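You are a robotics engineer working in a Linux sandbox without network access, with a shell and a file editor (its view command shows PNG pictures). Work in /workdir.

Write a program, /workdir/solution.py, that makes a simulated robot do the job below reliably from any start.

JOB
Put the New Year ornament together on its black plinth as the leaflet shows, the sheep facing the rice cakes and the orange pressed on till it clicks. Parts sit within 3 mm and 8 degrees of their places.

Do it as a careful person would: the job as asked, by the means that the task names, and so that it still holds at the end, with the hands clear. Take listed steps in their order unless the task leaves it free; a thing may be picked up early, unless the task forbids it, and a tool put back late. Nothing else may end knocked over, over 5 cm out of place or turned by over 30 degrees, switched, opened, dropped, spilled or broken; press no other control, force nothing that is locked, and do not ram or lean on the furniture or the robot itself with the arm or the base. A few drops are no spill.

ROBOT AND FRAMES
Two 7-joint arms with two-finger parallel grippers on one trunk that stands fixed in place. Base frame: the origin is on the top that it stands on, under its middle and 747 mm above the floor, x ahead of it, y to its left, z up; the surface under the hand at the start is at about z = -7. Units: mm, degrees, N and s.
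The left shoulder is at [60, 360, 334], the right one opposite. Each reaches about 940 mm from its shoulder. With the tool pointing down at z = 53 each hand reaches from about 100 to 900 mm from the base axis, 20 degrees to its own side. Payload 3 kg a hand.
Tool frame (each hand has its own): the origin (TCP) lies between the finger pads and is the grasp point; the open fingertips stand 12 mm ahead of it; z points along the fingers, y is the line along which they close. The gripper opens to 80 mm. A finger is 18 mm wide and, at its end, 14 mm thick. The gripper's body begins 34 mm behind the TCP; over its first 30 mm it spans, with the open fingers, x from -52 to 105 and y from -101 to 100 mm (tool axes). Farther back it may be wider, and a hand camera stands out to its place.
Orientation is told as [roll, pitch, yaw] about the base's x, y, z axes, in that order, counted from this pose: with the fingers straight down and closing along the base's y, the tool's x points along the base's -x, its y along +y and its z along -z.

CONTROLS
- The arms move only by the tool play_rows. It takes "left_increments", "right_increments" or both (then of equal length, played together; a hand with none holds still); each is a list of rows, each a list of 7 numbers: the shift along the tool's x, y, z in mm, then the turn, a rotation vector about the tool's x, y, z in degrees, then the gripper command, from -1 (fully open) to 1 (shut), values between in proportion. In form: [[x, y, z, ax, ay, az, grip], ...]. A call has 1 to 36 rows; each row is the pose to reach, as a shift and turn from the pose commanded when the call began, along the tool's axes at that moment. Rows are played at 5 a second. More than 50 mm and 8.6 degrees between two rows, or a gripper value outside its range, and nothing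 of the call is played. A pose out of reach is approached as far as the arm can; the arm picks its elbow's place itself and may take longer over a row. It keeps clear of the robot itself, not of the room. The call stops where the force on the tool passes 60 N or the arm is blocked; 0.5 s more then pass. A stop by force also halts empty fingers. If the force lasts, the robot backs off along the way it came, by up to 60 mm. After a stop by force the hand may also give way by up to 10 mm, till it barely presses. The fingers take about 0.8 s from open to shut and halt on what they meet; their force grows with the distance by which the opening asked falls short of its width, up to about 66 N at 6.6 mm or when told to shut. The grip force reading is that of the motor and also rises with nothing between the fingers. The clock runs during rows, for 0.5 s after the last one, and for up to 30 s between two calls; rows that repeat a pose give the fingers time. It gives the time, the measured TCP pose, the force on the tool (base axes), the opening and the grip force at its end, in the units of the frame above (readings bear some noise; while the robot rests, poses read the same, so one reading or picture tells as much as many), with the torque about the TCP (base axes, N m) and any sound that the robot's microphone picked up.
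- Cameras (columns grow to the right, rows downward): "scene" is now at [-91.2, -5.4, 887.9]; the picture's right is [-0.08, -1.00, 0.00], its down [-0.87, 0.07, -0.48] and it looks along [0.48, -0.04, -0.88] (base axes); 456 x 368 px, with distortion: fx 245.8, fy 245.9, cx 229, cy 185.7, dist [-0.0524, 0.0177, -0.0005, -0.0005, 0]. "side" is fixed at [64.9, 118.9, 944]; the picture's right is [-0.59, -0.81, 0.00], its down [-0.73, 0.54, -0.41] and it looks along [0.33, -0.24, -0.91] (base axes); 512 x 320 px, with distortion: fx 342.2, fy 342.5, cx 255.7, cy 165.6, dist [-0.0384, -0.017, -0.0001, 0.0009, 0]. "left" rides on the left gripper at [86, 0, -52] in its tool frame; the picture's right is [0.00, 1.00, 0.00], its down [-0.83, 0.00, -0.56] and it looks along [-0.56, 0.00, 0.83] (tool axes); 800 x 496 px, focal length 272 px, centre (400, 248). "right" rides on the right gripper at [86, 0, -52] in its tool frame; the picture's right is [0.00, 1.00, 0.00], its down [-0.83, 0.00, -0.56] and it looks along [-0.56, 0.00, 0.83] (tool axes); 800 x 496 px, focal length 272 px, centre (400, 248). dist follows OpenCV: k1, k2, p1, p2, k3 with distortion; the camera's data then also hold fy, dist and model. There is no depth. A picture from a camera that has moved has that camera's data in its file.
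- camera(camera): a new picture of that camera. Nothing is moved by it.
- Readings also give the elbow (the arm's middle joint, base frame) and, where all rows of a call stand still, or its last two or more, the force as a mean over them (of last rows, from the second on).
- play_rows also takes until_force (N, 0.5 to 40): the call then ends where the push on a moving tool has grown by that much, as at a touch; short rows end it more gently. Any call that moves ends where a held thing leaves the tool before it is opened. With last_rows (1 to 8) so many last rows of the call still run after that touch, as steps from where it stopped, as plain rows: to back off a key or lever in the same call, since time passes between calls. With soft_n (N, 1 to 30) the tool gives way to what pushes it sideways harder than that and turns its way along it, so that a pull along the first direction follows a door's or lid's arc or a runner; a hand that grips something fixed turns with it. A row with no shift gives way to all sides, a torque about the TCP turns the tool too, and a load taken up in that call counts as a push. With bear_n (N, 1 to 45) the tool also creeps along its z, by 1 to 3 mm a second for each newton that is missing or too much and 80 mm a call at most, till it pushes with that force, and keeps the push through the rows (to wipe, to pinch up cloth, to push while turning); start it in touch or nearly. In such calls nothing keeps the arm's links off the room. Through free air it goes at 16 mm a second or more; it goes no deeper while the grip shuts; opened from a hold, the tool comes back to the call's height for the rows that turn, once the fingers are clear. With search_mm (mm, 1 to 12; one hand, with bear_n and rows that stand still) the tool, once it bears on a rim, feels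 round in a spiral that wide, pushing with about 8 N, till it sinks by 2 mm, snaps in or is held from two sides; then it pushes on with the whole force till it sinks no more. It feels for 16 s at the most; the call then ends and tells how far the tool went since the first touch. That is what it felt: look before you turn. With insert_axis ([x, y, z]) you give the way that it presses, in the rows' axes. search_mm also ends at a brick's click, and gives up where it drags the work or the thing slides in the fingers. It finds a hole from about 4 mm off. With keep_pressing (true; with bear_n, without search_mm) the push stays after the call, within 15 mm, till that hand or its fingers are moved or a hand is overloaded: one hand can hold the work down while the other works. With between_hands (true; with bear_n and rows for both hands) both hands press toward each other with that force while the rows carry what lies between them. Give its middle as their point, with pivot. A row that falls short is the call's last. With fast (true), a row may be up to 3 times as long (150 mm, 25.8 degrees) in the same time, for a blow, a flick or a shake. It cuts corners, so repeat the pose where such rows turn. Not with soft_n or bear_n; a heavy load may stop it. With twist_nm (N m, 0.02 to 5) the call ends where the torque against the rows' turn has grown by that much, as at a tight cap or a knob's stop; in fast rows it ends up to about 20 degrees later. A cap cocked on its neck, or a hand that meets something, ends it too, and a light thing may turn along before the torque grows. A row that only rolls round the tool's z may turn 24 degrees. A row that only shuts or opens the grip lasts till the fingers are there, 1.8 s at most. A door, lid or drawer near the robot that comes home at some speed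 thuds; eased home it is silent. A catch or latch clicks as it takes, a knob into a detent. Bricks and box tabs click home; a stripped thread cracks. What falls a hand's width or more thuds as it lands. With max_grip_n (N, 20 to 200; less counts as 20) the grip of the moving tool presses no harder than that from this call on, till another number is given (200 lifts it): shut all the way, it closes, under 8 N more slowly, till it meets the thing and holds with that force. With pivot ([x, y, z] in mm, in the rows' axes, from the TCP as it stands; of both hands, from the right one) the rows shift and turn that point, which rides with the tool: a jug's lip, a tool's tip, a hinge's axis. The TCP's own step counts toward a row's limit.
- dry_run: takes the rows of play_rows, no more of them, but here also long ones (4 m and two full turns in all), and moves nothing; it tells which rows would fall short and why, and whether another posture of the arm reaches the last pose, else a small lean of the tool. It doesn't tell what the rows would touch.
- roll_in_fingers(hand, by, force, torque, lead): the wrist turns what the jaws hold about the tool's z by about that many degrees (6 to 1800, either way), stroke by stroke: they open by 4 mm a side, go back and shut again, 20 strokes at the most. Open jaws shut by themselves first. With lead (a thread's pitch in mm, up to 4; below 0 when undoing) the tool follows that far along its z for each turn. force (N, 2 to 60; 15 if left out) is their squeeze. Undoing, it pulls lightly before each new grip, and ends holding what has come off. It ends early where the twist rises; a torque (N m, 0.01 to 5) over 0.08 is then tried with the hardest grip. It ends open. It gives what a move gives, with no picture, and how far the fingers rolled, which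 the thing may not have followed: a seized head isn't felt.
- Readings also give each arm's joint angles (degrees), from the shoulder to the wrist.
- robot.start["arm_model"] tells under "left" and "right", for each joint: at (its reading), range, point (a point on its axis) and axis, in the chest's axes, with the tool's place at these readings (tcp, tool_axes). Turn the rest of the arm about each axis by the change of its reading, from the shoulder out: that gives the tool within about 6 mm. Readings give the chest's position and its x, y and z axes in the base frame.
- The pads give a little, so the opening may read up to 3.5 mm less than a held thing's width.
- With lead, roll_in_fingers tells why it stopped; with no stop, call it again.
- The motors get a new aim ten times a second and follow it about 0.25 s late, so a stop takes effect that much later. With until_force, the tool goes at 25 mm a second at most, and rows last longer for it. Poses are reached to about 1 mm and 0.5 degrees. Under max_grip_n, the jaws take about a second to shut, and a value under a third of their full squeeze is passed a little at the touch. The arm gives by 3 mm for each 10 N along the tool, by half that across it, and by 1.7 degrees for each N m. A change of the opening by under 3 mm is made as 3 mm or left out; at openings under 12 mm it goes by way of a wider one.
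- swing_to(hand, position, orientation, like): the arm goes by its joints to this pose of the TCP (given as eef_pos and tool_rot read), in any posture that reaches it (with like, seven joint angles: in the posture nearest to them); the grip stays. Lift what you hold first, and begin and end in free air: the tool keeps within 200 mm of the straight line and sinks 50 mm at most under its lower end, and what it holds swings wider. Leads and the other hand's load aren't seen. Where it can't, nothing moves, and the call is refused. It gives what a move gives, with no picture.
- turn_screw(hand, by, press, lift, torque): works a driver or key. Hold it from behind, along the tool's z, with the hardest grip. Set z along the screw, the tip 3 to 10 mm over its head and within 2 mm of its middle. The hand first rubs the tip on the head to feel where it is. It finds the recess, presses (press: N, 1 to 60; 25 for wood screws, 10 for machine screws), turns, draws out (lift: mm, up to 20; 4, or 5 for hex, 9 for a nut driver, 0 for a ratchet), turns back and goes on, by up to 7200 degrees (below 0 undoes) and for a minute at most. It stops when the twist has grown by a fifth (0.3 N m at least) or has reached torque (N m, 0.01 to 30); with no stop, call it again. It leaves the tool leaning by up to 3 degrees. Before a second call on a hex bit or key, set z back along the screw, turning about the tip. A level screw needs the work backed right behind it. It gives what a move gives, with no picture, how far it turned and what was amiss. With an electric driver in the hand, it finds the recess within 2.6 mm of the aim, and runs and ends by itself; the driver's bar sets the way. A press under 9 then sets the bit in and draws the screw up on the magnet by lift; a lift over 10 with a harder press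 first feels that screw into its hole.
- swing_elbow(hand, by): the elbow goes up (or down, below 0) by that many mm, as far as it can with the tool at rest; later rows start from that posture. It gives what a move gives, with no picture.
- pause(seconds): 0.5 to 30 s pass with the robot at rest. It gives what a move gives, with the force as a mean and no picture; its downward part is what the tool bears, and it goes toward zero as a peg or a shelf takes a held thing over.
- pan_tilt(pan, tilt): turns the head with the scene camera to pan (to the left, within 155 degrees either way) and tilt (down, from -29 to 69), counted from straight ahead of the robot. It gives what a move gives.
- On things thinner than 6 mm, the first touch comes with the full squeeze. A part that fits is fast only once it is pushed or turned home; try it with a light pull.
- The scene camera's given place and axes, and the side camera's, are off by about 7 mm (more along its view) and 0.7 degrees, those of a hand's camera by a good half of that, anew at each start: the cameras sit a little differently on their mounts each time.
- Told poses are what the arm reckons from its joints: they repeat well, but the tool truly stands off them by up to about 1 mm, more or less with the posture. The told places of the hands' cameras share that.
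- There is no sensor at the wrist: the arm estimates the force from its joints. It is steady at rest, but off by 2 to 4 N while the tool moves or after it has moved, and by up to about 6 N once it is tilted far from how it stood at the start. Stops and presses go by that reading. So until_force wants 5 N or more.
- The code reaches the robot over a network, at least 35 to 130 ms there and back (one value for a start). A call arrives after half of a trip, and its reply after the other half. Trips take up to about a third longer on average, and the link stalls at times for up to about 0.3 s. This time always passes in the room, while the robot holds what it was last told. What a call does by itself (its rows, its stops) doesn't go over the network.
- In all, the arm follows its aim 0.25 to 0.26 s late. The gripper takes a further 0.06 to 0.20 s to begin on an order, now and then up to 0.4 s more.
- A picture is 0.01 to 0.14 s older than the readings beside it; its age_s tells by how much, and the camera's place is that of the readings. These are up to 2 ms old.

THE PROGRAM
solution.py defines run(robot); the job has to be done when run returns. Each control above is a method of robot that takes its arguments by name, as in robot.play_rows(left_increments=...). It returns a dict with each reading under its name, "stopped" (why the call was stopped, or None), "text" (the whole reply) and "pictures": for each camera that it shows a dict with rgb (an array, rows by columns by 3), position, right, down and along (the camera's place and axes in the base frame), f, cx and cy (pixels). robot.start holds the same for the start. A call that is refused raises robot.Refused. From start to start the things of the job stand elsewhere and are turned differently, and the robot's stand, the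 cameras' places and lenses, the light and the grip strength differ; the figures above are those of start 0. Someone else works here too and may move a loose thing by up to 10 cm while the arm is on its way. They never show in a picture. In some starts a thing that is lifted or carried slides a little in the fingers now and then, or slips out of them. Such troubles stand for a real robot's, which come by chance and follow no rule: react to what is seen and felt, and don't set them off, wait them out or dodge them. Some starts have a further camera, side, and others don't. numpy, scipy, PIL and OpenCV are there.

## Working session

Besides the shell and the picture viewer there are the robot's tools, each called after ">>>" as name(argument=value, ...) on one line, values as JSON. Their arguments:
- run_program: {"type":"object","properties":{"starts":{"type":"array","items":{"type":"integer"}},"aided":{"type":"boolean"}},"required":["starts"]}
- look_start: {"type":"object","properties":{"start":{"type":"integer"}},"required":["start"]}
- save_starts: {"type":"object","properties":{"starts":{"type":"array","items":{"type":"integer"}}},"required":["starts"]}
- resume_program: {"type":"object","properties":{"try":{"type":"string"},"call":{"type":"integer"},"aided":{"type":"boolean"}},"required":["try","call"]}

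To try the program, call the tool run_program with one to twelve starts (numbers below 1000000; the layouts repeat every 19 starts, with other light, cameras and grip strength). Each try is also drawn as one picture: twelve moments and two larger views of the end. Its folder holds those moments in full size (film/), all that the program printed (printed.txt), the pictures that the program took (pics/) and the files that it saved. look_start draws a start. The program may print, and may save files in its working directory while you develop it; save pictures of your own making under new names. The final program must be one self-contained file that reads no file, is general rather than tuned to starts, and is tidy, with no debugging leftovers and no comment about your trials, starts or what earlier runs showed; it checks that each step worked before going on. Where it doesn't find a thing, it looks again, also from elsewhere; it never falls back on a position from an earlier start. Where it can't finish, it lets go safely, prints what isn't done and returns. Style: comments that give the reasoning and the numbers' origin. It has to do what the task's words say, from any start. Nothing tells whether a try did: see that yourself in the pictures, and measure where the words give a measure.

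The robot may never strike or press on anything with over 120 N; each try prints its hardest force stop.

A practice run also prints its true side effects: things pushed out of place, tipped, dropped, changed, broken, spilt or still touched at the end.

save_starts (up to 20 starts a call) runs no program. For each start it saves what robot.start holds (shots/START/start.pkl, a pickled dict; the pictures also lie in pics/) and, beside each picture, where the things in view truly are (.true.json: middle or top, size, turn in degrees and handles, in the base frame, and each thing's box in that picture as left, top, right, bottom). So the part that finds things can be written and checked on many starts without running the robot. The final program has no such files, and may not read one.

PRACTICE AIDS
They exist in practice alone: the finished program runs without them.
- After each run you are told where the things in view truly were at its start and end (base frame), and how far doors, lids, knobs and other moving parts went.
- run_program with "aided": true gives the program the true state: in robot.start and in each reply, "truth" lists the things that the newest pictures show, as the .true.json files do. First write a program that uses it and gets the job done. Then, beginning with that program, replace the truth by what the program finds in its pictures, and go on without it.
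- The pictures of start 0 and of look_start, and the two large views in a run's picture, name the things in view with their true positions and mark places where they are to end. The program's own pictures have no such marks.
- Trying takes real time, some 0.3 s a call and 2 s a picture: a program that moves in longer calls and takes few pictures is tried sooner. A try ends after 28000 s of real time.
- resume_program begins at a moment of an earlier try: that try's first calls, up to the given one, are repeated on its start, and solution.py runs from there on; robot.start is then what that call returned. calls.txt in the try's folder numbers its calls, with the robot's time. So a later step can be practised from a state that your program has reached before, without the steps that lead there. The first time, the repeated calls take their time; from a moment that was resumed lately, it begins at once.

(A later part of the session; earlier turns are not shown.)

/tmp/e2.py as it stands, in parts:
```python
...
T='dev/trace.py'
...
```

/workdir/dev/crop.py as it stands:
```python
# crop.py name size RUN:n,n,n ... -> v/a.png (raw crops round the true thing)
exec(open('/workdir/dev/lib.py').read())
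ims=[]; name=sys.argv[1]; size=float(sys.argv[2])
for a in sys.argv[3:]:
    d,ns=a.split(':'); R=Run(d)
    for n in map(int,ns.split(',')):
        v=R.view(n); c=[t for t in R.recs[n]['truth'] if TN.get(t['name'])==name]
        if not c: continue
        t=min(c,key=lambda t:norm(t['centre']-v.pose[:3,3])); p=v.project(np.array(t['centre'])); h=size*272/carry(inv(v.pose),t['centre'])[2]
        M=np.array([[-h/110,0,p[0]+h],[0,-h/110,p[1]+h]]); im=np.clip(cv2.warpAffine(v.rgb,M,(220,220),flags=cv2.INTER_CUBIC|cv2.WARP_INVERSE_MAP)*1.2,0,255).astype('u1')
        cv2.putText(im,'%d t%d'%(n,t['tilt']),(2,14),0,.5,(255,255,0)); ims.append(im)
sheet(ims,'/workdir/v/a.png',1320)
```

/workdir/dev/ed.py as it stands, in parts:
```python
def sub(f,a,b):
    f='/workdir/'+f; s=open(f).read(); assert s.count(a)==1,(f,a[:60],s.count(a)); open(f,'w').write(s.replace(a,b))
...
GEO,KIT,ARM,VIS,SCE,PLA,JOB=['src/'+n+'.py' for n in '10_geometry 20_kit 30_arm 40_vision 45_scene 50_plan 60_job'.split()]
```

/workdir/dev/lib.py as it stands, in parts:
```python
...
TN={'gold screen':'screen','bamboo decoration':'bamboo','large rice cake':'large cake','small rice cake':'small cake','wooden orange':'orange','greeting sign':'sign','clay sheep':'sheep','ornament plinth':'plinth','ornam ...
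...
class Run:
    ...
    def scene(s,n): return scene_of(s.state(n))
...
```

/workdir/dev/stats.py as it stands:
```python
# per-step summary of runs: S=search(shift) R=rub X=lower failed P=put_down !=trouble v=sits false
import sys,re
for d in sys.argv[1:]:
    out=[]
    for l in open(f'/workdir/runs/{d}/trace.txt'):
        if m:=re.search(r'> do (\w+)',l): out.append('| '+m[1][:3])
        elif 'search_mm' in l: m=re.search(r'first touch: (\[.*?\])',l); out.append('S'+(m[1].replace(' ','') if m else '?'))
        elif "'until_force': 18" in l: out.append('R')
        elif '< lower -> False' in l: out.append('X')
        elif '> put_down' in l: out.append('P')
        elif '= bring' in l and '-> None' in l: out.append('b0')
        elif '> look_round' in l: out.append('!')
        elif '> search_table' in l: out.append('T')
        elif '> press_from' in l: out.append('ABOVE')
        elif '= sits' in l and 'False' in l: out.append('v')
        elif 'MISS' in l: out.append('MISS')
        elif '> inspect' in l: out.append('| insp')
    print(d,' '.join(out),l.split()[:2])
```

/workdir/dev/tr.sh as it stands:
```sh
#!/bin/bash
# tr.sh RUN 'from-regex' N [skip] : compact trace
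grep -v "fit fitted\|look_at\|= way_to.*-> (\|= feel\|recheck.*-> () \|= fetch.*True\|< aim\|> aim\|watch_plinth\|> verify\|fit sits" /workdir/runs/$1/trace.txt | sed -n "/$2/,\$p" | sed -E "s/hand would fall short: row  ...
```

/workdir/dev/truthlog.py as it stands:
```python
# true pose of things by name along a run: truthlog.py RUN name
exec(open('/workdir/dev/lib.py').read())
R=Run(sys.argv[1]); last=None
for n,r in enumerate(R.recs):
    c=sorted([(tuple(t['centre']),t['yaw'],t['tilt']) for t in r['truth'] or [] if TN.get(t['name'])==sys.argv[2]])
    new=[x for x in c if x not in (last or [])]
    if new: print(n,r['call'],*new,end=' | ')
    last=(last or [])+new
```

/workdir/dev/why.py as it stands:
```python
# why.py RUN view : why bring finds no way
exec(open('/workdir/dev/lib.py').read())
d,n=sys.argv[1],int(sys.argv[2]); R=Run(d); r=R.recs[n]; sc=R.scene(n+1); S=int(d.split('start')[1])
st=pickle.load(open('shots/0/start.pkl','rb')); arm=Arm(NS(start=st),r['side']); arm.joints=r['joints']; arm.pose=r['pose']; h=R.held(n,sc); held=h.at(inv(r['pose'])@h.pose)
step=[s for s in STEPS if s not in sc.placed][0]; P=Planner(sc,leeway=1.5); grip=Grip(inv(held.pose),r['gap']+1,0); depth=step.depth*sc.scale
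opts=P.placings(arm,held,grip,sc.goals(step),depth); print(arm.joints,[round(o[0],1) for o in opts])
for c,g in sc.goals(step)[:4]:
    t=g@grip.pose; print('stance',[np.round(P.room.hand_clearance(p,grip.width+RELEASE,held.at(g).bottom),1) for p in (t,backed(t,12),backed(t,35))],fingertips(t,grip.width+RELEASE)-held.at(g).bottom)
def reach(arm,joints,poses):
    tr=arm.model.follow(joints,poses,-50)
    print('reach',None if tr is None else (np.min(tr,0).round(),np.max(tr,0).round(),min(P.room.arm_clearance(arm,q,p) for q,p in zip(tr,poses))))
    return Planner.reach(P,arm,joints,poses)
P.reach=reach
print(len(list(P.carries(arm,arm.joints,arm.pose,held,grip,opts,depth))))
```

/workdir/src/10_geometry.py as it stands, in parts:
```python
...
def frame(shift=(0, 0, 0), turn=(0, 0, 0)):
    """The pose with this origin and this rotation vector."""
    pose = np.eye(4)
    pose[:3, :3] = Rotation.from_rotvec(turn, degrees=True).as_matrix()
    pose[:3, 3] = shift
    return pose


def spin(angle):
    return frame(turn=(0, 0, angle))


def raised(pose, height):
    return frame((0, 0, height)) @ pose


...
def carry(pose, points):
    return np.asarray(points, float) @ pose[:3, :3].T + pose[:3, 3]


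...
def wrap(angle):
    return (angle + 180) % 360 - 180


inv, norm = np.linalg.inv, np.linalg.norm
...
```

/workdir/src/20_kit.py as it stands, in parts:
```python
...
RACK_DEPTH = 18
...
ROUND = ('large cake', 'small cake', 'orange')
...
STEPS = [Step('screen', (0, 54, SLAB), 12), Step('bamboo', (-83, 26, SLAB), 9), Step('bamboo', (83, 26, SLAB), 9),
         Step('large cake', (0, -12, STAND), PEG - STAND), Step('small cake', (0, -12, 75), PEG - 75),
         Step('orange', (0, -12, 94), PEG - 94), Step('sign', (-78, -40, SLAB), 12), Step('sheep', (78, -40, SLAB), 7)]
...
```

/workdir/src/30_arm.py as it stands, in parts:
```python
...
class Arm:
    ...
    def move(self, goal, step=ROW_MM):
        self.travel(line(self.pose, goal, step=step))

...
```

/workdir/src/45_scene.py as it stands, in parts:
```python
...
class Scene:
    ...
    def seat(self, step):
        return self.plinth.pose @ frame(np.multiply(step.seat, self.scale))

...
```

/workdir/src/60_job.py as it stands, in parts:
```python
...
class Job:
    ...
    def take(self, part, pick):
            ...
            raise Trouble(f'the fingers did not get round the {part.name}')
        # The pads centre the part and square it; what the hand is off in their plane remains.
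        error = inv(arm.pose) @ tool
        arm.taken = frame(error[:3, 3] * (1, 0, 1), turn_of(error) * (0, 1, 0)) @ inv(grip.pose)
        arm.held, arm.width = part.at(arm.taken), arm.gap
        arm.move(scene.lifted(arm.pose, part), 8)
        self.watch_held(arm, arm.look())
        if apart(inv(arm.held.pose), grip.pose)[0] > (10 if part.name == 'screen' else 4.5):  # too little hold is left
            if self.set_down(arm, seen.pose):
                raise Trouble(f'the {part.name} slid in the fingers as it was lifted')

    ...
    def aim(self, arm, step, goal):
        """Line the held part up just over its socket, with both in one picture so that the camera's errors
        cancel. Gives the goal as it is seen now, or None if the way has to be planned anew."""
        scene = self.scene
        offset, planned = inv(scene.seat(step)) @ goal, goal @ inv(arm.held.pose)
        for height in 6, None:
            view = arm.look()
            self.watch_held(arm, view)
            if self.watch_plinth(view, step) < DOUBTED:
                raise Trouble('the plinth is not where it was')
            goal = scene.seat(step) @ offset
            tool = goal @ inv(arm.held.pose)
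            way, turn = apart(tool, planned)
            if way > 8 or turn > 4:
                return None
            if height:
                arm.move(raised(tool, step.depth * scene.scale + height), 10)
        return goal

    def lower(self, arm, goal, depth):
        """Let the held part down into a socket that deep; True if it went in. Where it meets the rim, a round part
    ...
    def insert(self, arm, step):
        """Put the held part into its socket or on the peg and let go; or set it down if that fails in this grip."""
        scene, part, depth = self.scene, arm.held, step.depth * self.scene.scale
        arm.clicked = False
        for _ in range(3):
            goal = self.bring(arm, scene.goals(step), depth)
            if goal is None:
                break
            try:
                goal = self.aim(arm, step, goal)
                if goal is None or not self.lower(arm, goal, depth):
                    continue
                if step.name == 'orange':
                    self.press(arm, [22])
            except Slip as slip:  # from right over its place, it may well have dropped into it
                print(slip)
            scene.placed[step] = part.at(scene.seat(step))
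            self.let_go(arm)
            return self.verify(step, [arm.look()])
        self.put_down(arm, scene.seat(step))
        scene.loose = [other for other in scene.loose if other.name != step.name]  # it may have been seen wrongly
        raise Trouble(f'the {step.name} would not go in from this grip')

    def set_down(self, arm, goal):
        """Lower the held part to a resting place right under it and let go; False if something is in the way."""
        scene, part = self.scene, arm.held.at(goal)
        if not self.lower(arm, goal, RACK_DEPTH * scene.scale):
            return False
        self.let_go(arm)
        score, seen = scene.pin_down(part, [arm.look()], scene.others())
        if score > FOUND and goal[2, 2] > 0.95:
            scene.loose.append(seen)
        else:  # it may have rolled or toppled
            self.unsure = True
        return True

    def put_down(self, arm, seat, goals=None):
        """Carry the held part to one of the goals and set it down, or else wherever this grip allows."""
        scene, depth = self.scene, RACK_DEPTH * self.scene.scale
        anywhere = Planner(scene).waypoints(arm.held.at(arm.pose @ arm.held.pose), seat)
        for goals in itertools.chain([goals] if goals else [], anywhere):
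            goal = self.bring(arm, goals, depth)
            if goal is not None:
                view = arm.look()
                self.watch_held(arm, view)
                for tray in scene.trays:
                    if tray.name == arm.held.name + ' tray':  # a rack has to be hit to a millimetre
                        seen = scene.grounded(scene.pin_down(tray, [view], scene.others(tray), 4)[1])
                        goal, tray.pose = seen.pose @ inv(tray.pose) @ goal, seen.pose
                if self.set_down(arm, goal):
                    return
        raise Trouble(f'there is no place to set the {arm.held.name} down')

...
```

```bash
cd /workdir; cat > /tmp/e9.py <<'EOF'
exec(open('/workdir/dev/ed.py').read())
sub(JOB,'''        self.put_down(arm, scene.seat(step))
        scene.loose = [other for other in scene.loose if other.name != step.name]  # it may have been seen wrongly
''','''        known = list(scene.loose)
        self.put_down(arm, scene.seat(step))
        scene.loose = [other for other in scene.loose if other in known]  # it may have been seen wrongly
''')
sub(JOB,"def set_down(self, arm, goal):","def set_down(self, arm, goal, depth):")
sub(JOB,"if not self.lower(arm, goal, RACK_DEPTH * scene.scale):","if not self.lower(arm, goal, depth):")
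sub(JOB,"if self.set_down(arm, goal):","if self.set_down(arm, goal, depth):")
sub(JOB,"if self.set_down(arm, seen.pose):","if self.set_down(arm, seen.pose, (arm.pose - tool)[2, 3]):")
sub(JOB,'''        for height in 6, None:
''','''        for closer in True, False:
''')
sub(JOB,'''            if height:
                arm.move(raised(tool, step.depth * scene.scale + height), 10)''','''            if closer:
                arm.move(raised(tool, step.depth * scene.scale + 6), 10)''')
EOF
python /tmp/e9.py; dev/build.sh dev/trace.py
cat > dev/score.py <<'EOF'
# final errors from the last views' truth (aided runs)
exec(open('/workdir/dev/lib.py').read())
for d in sys.argv[1:]:
    R=Run(d); T={}
    for r in R.recs[-6:]:
        for n in set(TN.get(t['name']) for t in r['truth'] or []):
            c=[t for t in r['truth'] if TN.get(t['name'])==n]
            if len(c)>=len(T.get(n,[])): T[n]=c
    p=T['plinth'][0]; s=p['size'][0]/220; P=frame((*p['centre'][:2],p['foot_top_z'][0]))@spin(p['yaw']); out=[]
    for st in STEPS:
        g=P@frame(np.multiply(st.seat,s)); t=min(T[st.name],key=lambda t:norm(t['centre']-g[:3,3])); e=carry(inv(g),(*t['centre'][:2],t['foot_top_z'][0]))
        if st.name=='sheep': e[0]+=3.3*s
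        out.append('%s %.1f/%.0f/%s%s'%(st.name[:3],norm(e[:2]),e[2],'' if st.name in ROUND else 'y%.0f'%wrap(t['yaw']-p['yaw']),'t%d'%t['tilt'] if t['tilt'] else ''))
    print(d,' '.join(out))
EOF
```

```text
(no output)
```

>>> run_program(starts=[7,11,12,13,14,15], aided=true)

```text
start 7: the program ran to its end; ended at 532 s after 393 calls; force stops 0; side effects: none; picture: runs/014_start7/film.png
truly, at the start (base frame, mm): 
truly, at the end (base frame, mm): ornament plinth middle [278.0, -15.0, 45.0], turned 172.0 degrees; large rice cake middle [279.0, -3.0, 56.0], turned 150.0 degrees; small rice cake middle [279.0, -4.0, 76.0], turned -54.0 degrees; gold screen middle [271.0, -67.0, 69.0], turned 172.0 degrees; bamboo decoration middle [195.0, -29.0, 53.0], turned 171.0 degrees; bamboo decoration middle [354.0, -51.0, 53.0], turned 173.0 degrees; greeting sign middle [358.0, 13.0, 45.0], turned 172.0 degrees; clay sheep middle [211.0, 34.0, 33.0], turned 172.0 degrees; wooden orange middle [279.0, -3.0, 97.0], turned 20.0 degrees
sheep: the sheep does not sit in its place
The ornament is together.

start 11: the program ran to its end; ended at 601 s after 430 calls; force stops 0; side effects: none; picture: runs/014_start11/film.png
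truly, at the start (base frame, mm): 
truly, at the end (base frame, mm): ornament plinth middle [281.0, -49.0, 43.0], turned 83.0 degrees; large rice cake middle [292.0, -51.0, 54.0], turned -14.0 degrees; small rice cake middle [292.0, -50.0, 74.0], turned -86.0 degrees; gold screen middle [229.0, -43.0, 67.0], turned 83.0 degrees; bamboo decoration middle [246.0, -126.0, 51.0], turned 82.0 degrees; bamboo decoration middle [265.0, 34.0, 51.0], turned 83.0 degrees; greeting sign middle [310.0, -130.0, 43.0], turned 83.0 degrees; clay sheep middle [328.0, 18.0, 31.0], turned 83.0 degrees; wooden orange middle [292.0, -51.0, 96.0], turned -29.0 degrees
large cake: the large cake is not where it was
sheep: the sheep is not where it was
The ornament is together.

start 12: the program ran to its end; ended at 630 s after 424 calls; force stops 0; side effects: none; picture: runs/014_start12/film.png
truly, at the start (base frame, mm): ornament plinth middle [260.0, -5.0, 44.0], turned -127.0 degrees; large rice cake middle [229.0, 200.0, 11.0], turned -97.0 degrees; small rice cake middle [270.0, -232.0, 9.0], turned -100.0 degrees; gold screen middle [369.0, -313.0, 56.0], turned -100.0 degrees; bamboo decoration middle [162.0, 259.0, 33.0], turned -146.0 degrees; bamboo decoration middle [329.0, -332.0, 39.0], turned -26.0 degrees; greeting sign middle [321.0, 189.0, 31.0], turned -97.0 degrees; clay sheep middle [201.0, -202.0, 13.0], turned -44.0 degrees; wooden orange middle [356.0, 328.0, 6.0], turned 24.0 degrees; yuzu soap middle [578.0, 521.0, 6.0], turned -85.0 degrees; blue t-shirt middle [380.0, 499.0, 5.0], its own corners (two of the hem, then the upper outer ends) [[497.0, 533.0, 5.0], [503.0, 467.0, 2.0], [415.0, 429.0, 3.0], [405.0, 574.0, 5.0]], the middle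 of its top edge [504.0, 511.0, 1.0], 27% lying open; ornament leaflet middle [518.0, 4.0, 127.0], turned -85.0 degrees; rice cake board middle [277.0, 234.0, 6.0], turned -97.0 degrees
truly, at the end (base frame, mm): ornament plinth middle [260.0, -5.0, 44.0], turned -127.0 degrees; large rice cake middle [251.0, 1.0, 56.0], turned -153.0 degrees; small rice cake middle [251.0, 1.0, 76.0], turned -171.0 degrees; gold screen middle [302.0, -37.0, 69.0], turned -128.0 degrees; bamboo decoration middle [232.0, -85.0, 52.0], turned -129.0 degrees; bamboo decoration middle [329.0, 44.0, 52.0], turned -127.0 degrees; greeting sign middle [275.0, 79.0, 44.0], turned -128.0 degrees; clay sheep middle [185.0, -39.0, 33.0], turned -128.0 degrees; wooden orange middle [251.0, 2.0, 97.0], turned 64.0 degrees
bamboo: the bamboo would not go in from this grip
The ornament is together.

start 13: the program ran to its end; ended at 595 s after 407 calls; force stops 0; side effects: none; picture: runs/014_start13/film.png
truly, at the start (base frame, mm): ornament plinth middle [299.0, -70.0, 44.0], turned -145.0 degrees; large rice cake middle [293.0, 112.0, 10.0], turned -89.0 degrees; small rice cake middle [294.0, -326.0, 8.0], turned -95.0 degrees; gold screen middle [402.0, -399.0, 56.0], turned -95.0 degrees; bamboo decoration middle [331.0, 275.0, 33.0], turned 3.0 degrees; bamboo decoration middle [398.0, -225.0, 33.0], turned 62.0 degrees; greeting sign middle [388.0, 114.0, 30.0], turned -89.0 degrees; clay sheep middle [268.0, -406.0, 18.0], turned -171.0 degrees; wooden orange middle [397.0, 190.0, 10.0], turned -105.0 degrees; ornament leaflet middle [565.0, -67.0, 125.0], turned -88.0 degrees; blue t-shirt middle [459.0, 430.0, 4.0], its own corners (two of the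 hem, then the upper outer ends) [[579.0, 455.0, 4.0], [580.0, 389.0, 1.0], [489.0, 357.0, 2.0], [490.0, 503.0, 4.0]], the middle of its top edge [584.0, 433.0, 0.0], 27% lying open; rice cake board middle [337.0, 153.0, 5.0], turned -89.0 degrees; yuzu soap middle [658.0, 437.0, 4.0], turned -89.0 degrees
truly, at the end (base frame, mm): ornament plinth middle [242.0, -78.0, 44.0], turned -145.0 degrees; large rice cake middle [235.0, -69.0, 56.0], turned -159.0 degrees; small rice cake middle [235.0, -69.0, 76.0], turned -124.0 degrees; gold screen middle [270.0, -119.0, 69.0], turned -145.0 degrees; bamboo decoration middle [189.0, -147.0, 52.0], turned -145.0 degrees; bamboo decoration middle [324.0, -53.0, 52.0], turned -143.0 degrees; greeting sign middle [282.0, -2.0, 44.0], turned -145.0 degrees; clay sheep middle [158.0, -89.0, 32.0], turned -145.0 degrees; wooden orange middle [235.0, -69.0, 98.0], turned 96.0 degrees
The ornament is together.

start 14: the program ran to its end; ended at 539 s after 419 calls; force stops 0; side effects: none; picture: runs/014_start14/film.png
truly, at the start (base frame, mm): 
truly, at the end (base frame, mm): ornament plinth middle [270.0, -15.0, 44.0], turned -177.0 degrees; large rice cake middle [270.0, -3.0, 55.0], turned 159.0 degrees; small rice cake middle [270.0, -4.0, 74.0], turned -95.0 degrees; gold screen middle [274.0, -64.0, 68.0], turned -177.0 degrees; bamboo decoration middle [195.0, -44.0, 52.0], turned -178.0 degrees; bamboo decoration middle [348.0, -34.0, 52.0], turned -176.0 degrees; greeting sign middle [340.0, 27.0, 44.0], turned -177.0 degrees; clay sheep middle [199.0, 18.0, 33.0], turned -177.0 degrees; wooden orange middle [270.0, -4.0, 95.0], turned 122.0 degrees
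The ornament is together.

start 15: the program ran to its end; ended at 989 s after 718 calls; force stops 0; side effects: none; picture: runs/014_start15/film.png
truly, at the start (base frame, mm): ornament plinth middle [273.0, 44.0, 50.0], turned -3.0 degrees; large rice cake middle [392.0, 205.0, 16.0], turned -1.0 degrees; small rice cake middle [304.0, -303.0, 14.0], turned -1.0 degrees; gold screen middle [370.0, -190.0, 61.0], turned -1.0 degrees; bamboo decoration middle [465.0, 285.0, 38.0], turned -149.0 degrees; bamboo decoration middle [455.0, -258.0, 38.0], turned -82.0 degrees; greeting sign middle [393.0, 299.0, 36.0], turned -1.0 degrees; clay sheep middle [232.0, -178.0, 18.0], turned -63.0 degrees; wooden orange middle [245.0, 309.0, 10.0], turned -76.0 degrees; ornament leaflet middle [575.0, 21.0, 131.0], turned -94.0 degrees; blue t-shirt middle [482.0, 507.0, 10.0], its own corners (two of the hem, then the upper outer ends) [[602.0, 529.0, 10.0], [601.0, 462.0, 7.0], [510.0, 433.0, 8.0], [515.0, 579.0, 10.0]], the middle of its top edge [606.0, 506.0, 6.0], 27% lying open; rice cake board middle [353.0, 250.0, 10.0], turned -1.0 degrees; yuzu soap middle [681.0, 508.0, 10.0], turned -91.0 degrees
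truly, at the end (base frame, mm): ornament plinth middle [273.0, 44.0, 50.0], turned -3.0 degrees; large rice cake middle [273.0, 32.0, 61.0], turned -32.0 degrees; small rice cake middle [273.0, 31.0, 82.0], turned -122.0 degrees; gold screen middle [276.0, 97.0, 75.0], turned -3.0 degrees; bamboo decoration middle [357.0, 66.0, 58.0], turned -4.0 degrees; bamboo decoration middle [192.0, 74.0, 58.0], turned -1.0 degrees; greeting sign middle [194.0, 8.0, 50.0], turned -3.0 degrees; clay sheep middle [346.0, 0.0, 38.0], turned -3.0 degrees; wooden orange middle [273.0, 32.0, 104.0], turned 73.0 degrees
screen: there is no place to set the screen down
The ornament is together.
```

```bash
cd /workdir; export OMP_NUM_THREADS=1 OPENBLAS_NUM_THREADS=1; cp -r src src_v3; R=$(cd runs; ls -d 014*); python dev/stats.py $R; python dev/score.py $R; W=200 dev/tr.sh 014_start15 'do screen' 46 | grep -v settle
```

```text
014_start11 | scr | bam | bam | lar ! | sma v | ora | sig | she ! P | insp ['427', '293']
014_start12 | scr | bam P | bam b0 P ! | lar | sma | ora | sig | she | insp ['421', '141']
014_start13 | scr | bam | bam | lar | sma | ora ABOVE | sig | she P | insp ['404', '203']
014_start14 | scr | bam | bam P | lar | sma | ora | sig | she X | insp ['416', '136']
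014_start15 | scr X X X P R R R R X ! R MISS R R R R X | bam | bam | lar | sma | ora T T T P | sig | she | insp v v v ['715', '233']
014_start7 | scr | bam | bam | lar | sma | ora MISS | sig | she v v v v ! | insp ['390', '88']
014_start11 scr 0.4/1/y0 bam 0.1/1/y-1 bam 0.8/1/y0 lar 0.8/0/ sma 0.7/0/ ora 0.8/1/ sig 1.0/1/y0 she 0.6/1/y0
014_start12 scr 0.6/-0/y-1 bam 0.5/-0/y0 bam 0.7/-0/y-2 lar 1.0/-0/ sma 1.0/0/ ora 0.3/1/ sig 0.6/-0/y-1 she 0.7/-0/y-1
014_start13 scr 3.9/-1/y0t4 bam 1.1/-1/y2 bam 0.8/-1/y0 lar 0.8/-1/ sma 0.8/-0/ ora 0.8/-0/ sig 1.0/-1/y0 she 1.2/-1/y0
014_start14 scr 1.6/1/y0 bam 1.0/1/y1 bam 1.1/1/y-1 lar 1.1/0/ sma 0.6/1/ ora 0.6/0/ sig 1.4/1/y0 she 0.3/1/y0
014_start15 scr 0.5/-1/y0 bam 0.2/-1/y2 bam 0.8/-1/y-1 lar 0.6/-1/ sma 1.3/-0/ ora 0.6/-0/ sig 0.5/-1/y0 she 1.3/-1/y0
014_start7 scr 0.3/1/y0 bam 0.5/1/y1 bam 0.5/1/y-1 lar 0.8/0/ sma 0.8/0/ ora 0.8/1/ sig 0.6/1/y0 she 0.6/1/y0
 76 48 > do screen
 80 49 > take screen[ 370 -190.7 4.3 -0.1 -0.1 -0.9] Pick(right [ 29 -30 0 137 0 73 30.] grip[ 0 0 87.4 0 0 0 0 ] w6.0)
 87 49 play r 9 [ 0.2 -0.3 25.2 0.1 0.1 0.3 0.5] uf8.0 | pos [373.3, -190.4, 91.3] F [-0.2, 1.4, 1.0] gap 20.0 0.1 | 
 88 49 play r 2 [0 0 0 0 0 0 1.] {} | pos [373.2, -190.6, 91.3] F [-0.3, 0.6, 1.1] gap 6.0 65.4 | 
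 90 50 = watch_held right view21 -> 0.31 [ 0.33 0.15 87.15 0.2 -0.3 -0.44 0 ]
 90 50 > insert right screen
 95 50 = bring right ((0, [276.3 96.9 17.9 177.3 0 0 0 ])) -> [276.3 96.9 17.9 177.3 0 0 0 ] 
 96 51 = watch_held right view23 -> 0.31 [ 0.13 -0.26 87.03 -0.03 -0.36 -0.34 0 ]
 98 52 = watch_held right view24 -> 0.29 [ 0.09 -0.16 87.04 0.07 -0.35 -0.27 0 ]
 98 52 > lower right [275.7 97.1 17.8 177.3 0 0 0 ] 11.91
 102 52 play r 8 [-0.3 0.4 15 0.1 0.3 0.3 1 ] uf8.0 | pos [276.0, 97.1, 116.7] F [0.8, -0.1, 1.8] gap 6.0 64.5 | TOUCH 
 103 53 = watch_held right view25 -> 0.29 [ 0.18 -0.06 87.17 -0.01 -0.32 -0.4 0 ]
 108 53 play r 8 [-0.2 -0.2 16 0.1 0.4 0 1 ] uf8.0 | pos [277.0, 97.4, 116.8] F [1.7, 2.1, 1.1] gap 6.0 64.9 | TOUCH 
 109 53 = watch_held right view26 -> 0.31 [ 0.09 -0.24 87.04 0.14 -0.21 -0.3 0 ]
 114 53 play r 8 [ 0.4 -0.2 14.7 -0.1 0.1 -0.4 1 ] uf8.0 | pos [275.2, 98.0, 116.3] F [0.2, 1.0, 0.8] gap 6.0 65.0 | TOUCH 
 115 54 = watch_held right view27 -> 0.31 [ 0.13 0.03 87.11 -0.07 -0.33 -0.45 0 ]
 120 54 play r 8 [ 0.1 0.4 15.4 0.1 0.3 0.3 1 ] uf8.0 | pos [276.2, 98.5, 116.5] F [0.4, 1.5, 2.6] gap 6.0 65.5 | TOUCH 
 121 55 = watch_held right view28 -> 0.28 [ 0.11 0.03 87.24 -0.03 -0.29 -0.28 0 ]
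 126 55 play r 8 [ 0.6 0.6 15.6 -0.1 0 -0.5 1 ] uf8.0 | pos [276.5, 96.3, 116.7] F [-0.5, 2.1, 0.7] gap 6.0 63.9 | TOUCH 
 127 55 = watch_held right view29 -> 0.31 [ 0.09 -0.13 87.02 -0.01 -0.31 -0.41 0 ]
 132 55 play r 8 [ 0.2 -0.2 15.4 0 0.1 0.1 1 ] uf8.0 | pos [278.2, 97.2, 116.1] F [0.1, 1.0, 2.6] gap 6.0 65.4 | TOUCH 
 133 56 = watch_held right view30 -> 0.30 [ 0.1 0.2 87.34 -0.06 -0.35 -0.2 0 ]
 138 56 play r 8 [ 0 -0.2 15.5 0.2 0 0.4 1 ] uf8.0 | pos [273.9, 97.5, 116.0] F [-0.9, 0.6, 1.1] gap 6.0 64.8 | TOUCH 
 139 57 = watch_held right view31 -> 0.29 [ 0.04 -0.05 87.03 0.17 -0.25 -0.28 0 ]
 140 57 < lower -> False 
 145 57 = bring right ((0, [275.7 97.1 17.8 177.3 0 0 0 ])) -> [275.7 97.1 17.8 177.3 0 0 0 ] 
 146 58 = watch_held right view33 -> 0.29 [ 0.09 -0.04 87.11 -0.04 -0.35 -0.33 0 ]
 148 59 = watch_held right view34 -> 0.30 [ 0.08 -0.04 87.09 0.05 -0.38 -0.33 0 ]
 148 59 > lower right [276.1 97.1 17.8 177.3 0 0 0 ] 11.91
 152 59 play r 8 [-0.3 0.2 16 -0.1 -0.3 0.3 1 ] uf8.0 | pos [277.0, 97.1, 115.7] F [0.8, 2.4, 1.9] gap 6.0 65.1 | TOUCH 
 153 60 = watch_held right view35 -> 0.27 [ 0.04 -0.14 87.11 -0.07 -0.34 -0.19 0 ]
 157 60 play r 8 [ 0.1 0.1 15.6 0.1 0.4 -0.1 1 ] uf8.0 | pos [277.6, 96.8, 115.9] F [0.5, 2.4, -0.1] gap 6.0 65.2 | TOUCH 
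 158 60 = watch_held right view36 -> 0.24 [ 0.06 0.16 87.4 0.04 -0.21 -0.14 0 ]
 163 60 play r 8 [ 0.4 0 15.5 0 0.1 -0.1 1 ] uf8.0 | pos [275.2, 97.8, 115.3] F [0.5, 1.2, 2.3] gap 6.0 64.8 | TOUCH 
 164 61 = watch_held right view37 -> 0.28 [ 0.08 0.06 87.1 -0.01 -0.27 -0.33 0 ]
 169 61 play r 8 [0 1 15.4 0.1 0 0.4 1 ] uf8.0 | pos [276.5, 98.0, 115.4] F [-0.5, 0.4, 1.1] gap 6.0 65.1 | TOUCH 
 170 62 = watch_held right view38 -> 0.27 [ 0.07 0.06 87.13 -0.08 -0.27 -0.28 0 ]
 175 62 play r 8 [ 0.2 0.8 15.6 0 0.1 0.4 1 ] uf8.0 | pos [276.1, 95.7, 117.8] F [-0.5, 0.8, -0.9] gap 6.0 64.8 | TOUCH 
 176 63 = watch_held right view39 -> 0.29 [ 0.04 -0.05 87.09 0.11 -0.39 -0.22 0 ]
 181 63 play r 8 [ 0.9 0 15.2 0 -0.1 0.1 1 ] uf8.0 | pos [279.6, 97.4, 115.1] F [-0.8, 1.9, 2.0] gap 6.0 65.0 | TOUCH 
 182 63 = watch_held right view40 -> 0.24 [ 0.09 -0.19 87.23 0.13 -0.17 -0.09 0 ]
 187 63 play r 8 [-0.4 0.5 15.6 -0.1 0.2 0 1 ] uf8.0 | pos [274.5, 97.1, 115.0] F [-0.8, 0.7, 2.6] gap 6.0 65.3 | TOUCH 
 188 64 = watch_held right view41 -> 0.27 [ 0.02 -0.07 87.17 -0.06 -0.39 -0.1 0 ]
 189 64 < lower -> False 
```

```bash
cd /workdir && ls && wc -l src/*
```

```text
__pycache__
dev
pics
runs
shots
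solution.py
src
src_v1
src_v2
src_v3
start0
v
  172 src/10_geometry.py
   93 src/20_kit.py
  267 src/30_arm.py
  291 src/40_vision.py
  174 src/45_scene.py
  227 src/50_plan.py
  542 src/60_job.py
 1766 total
```

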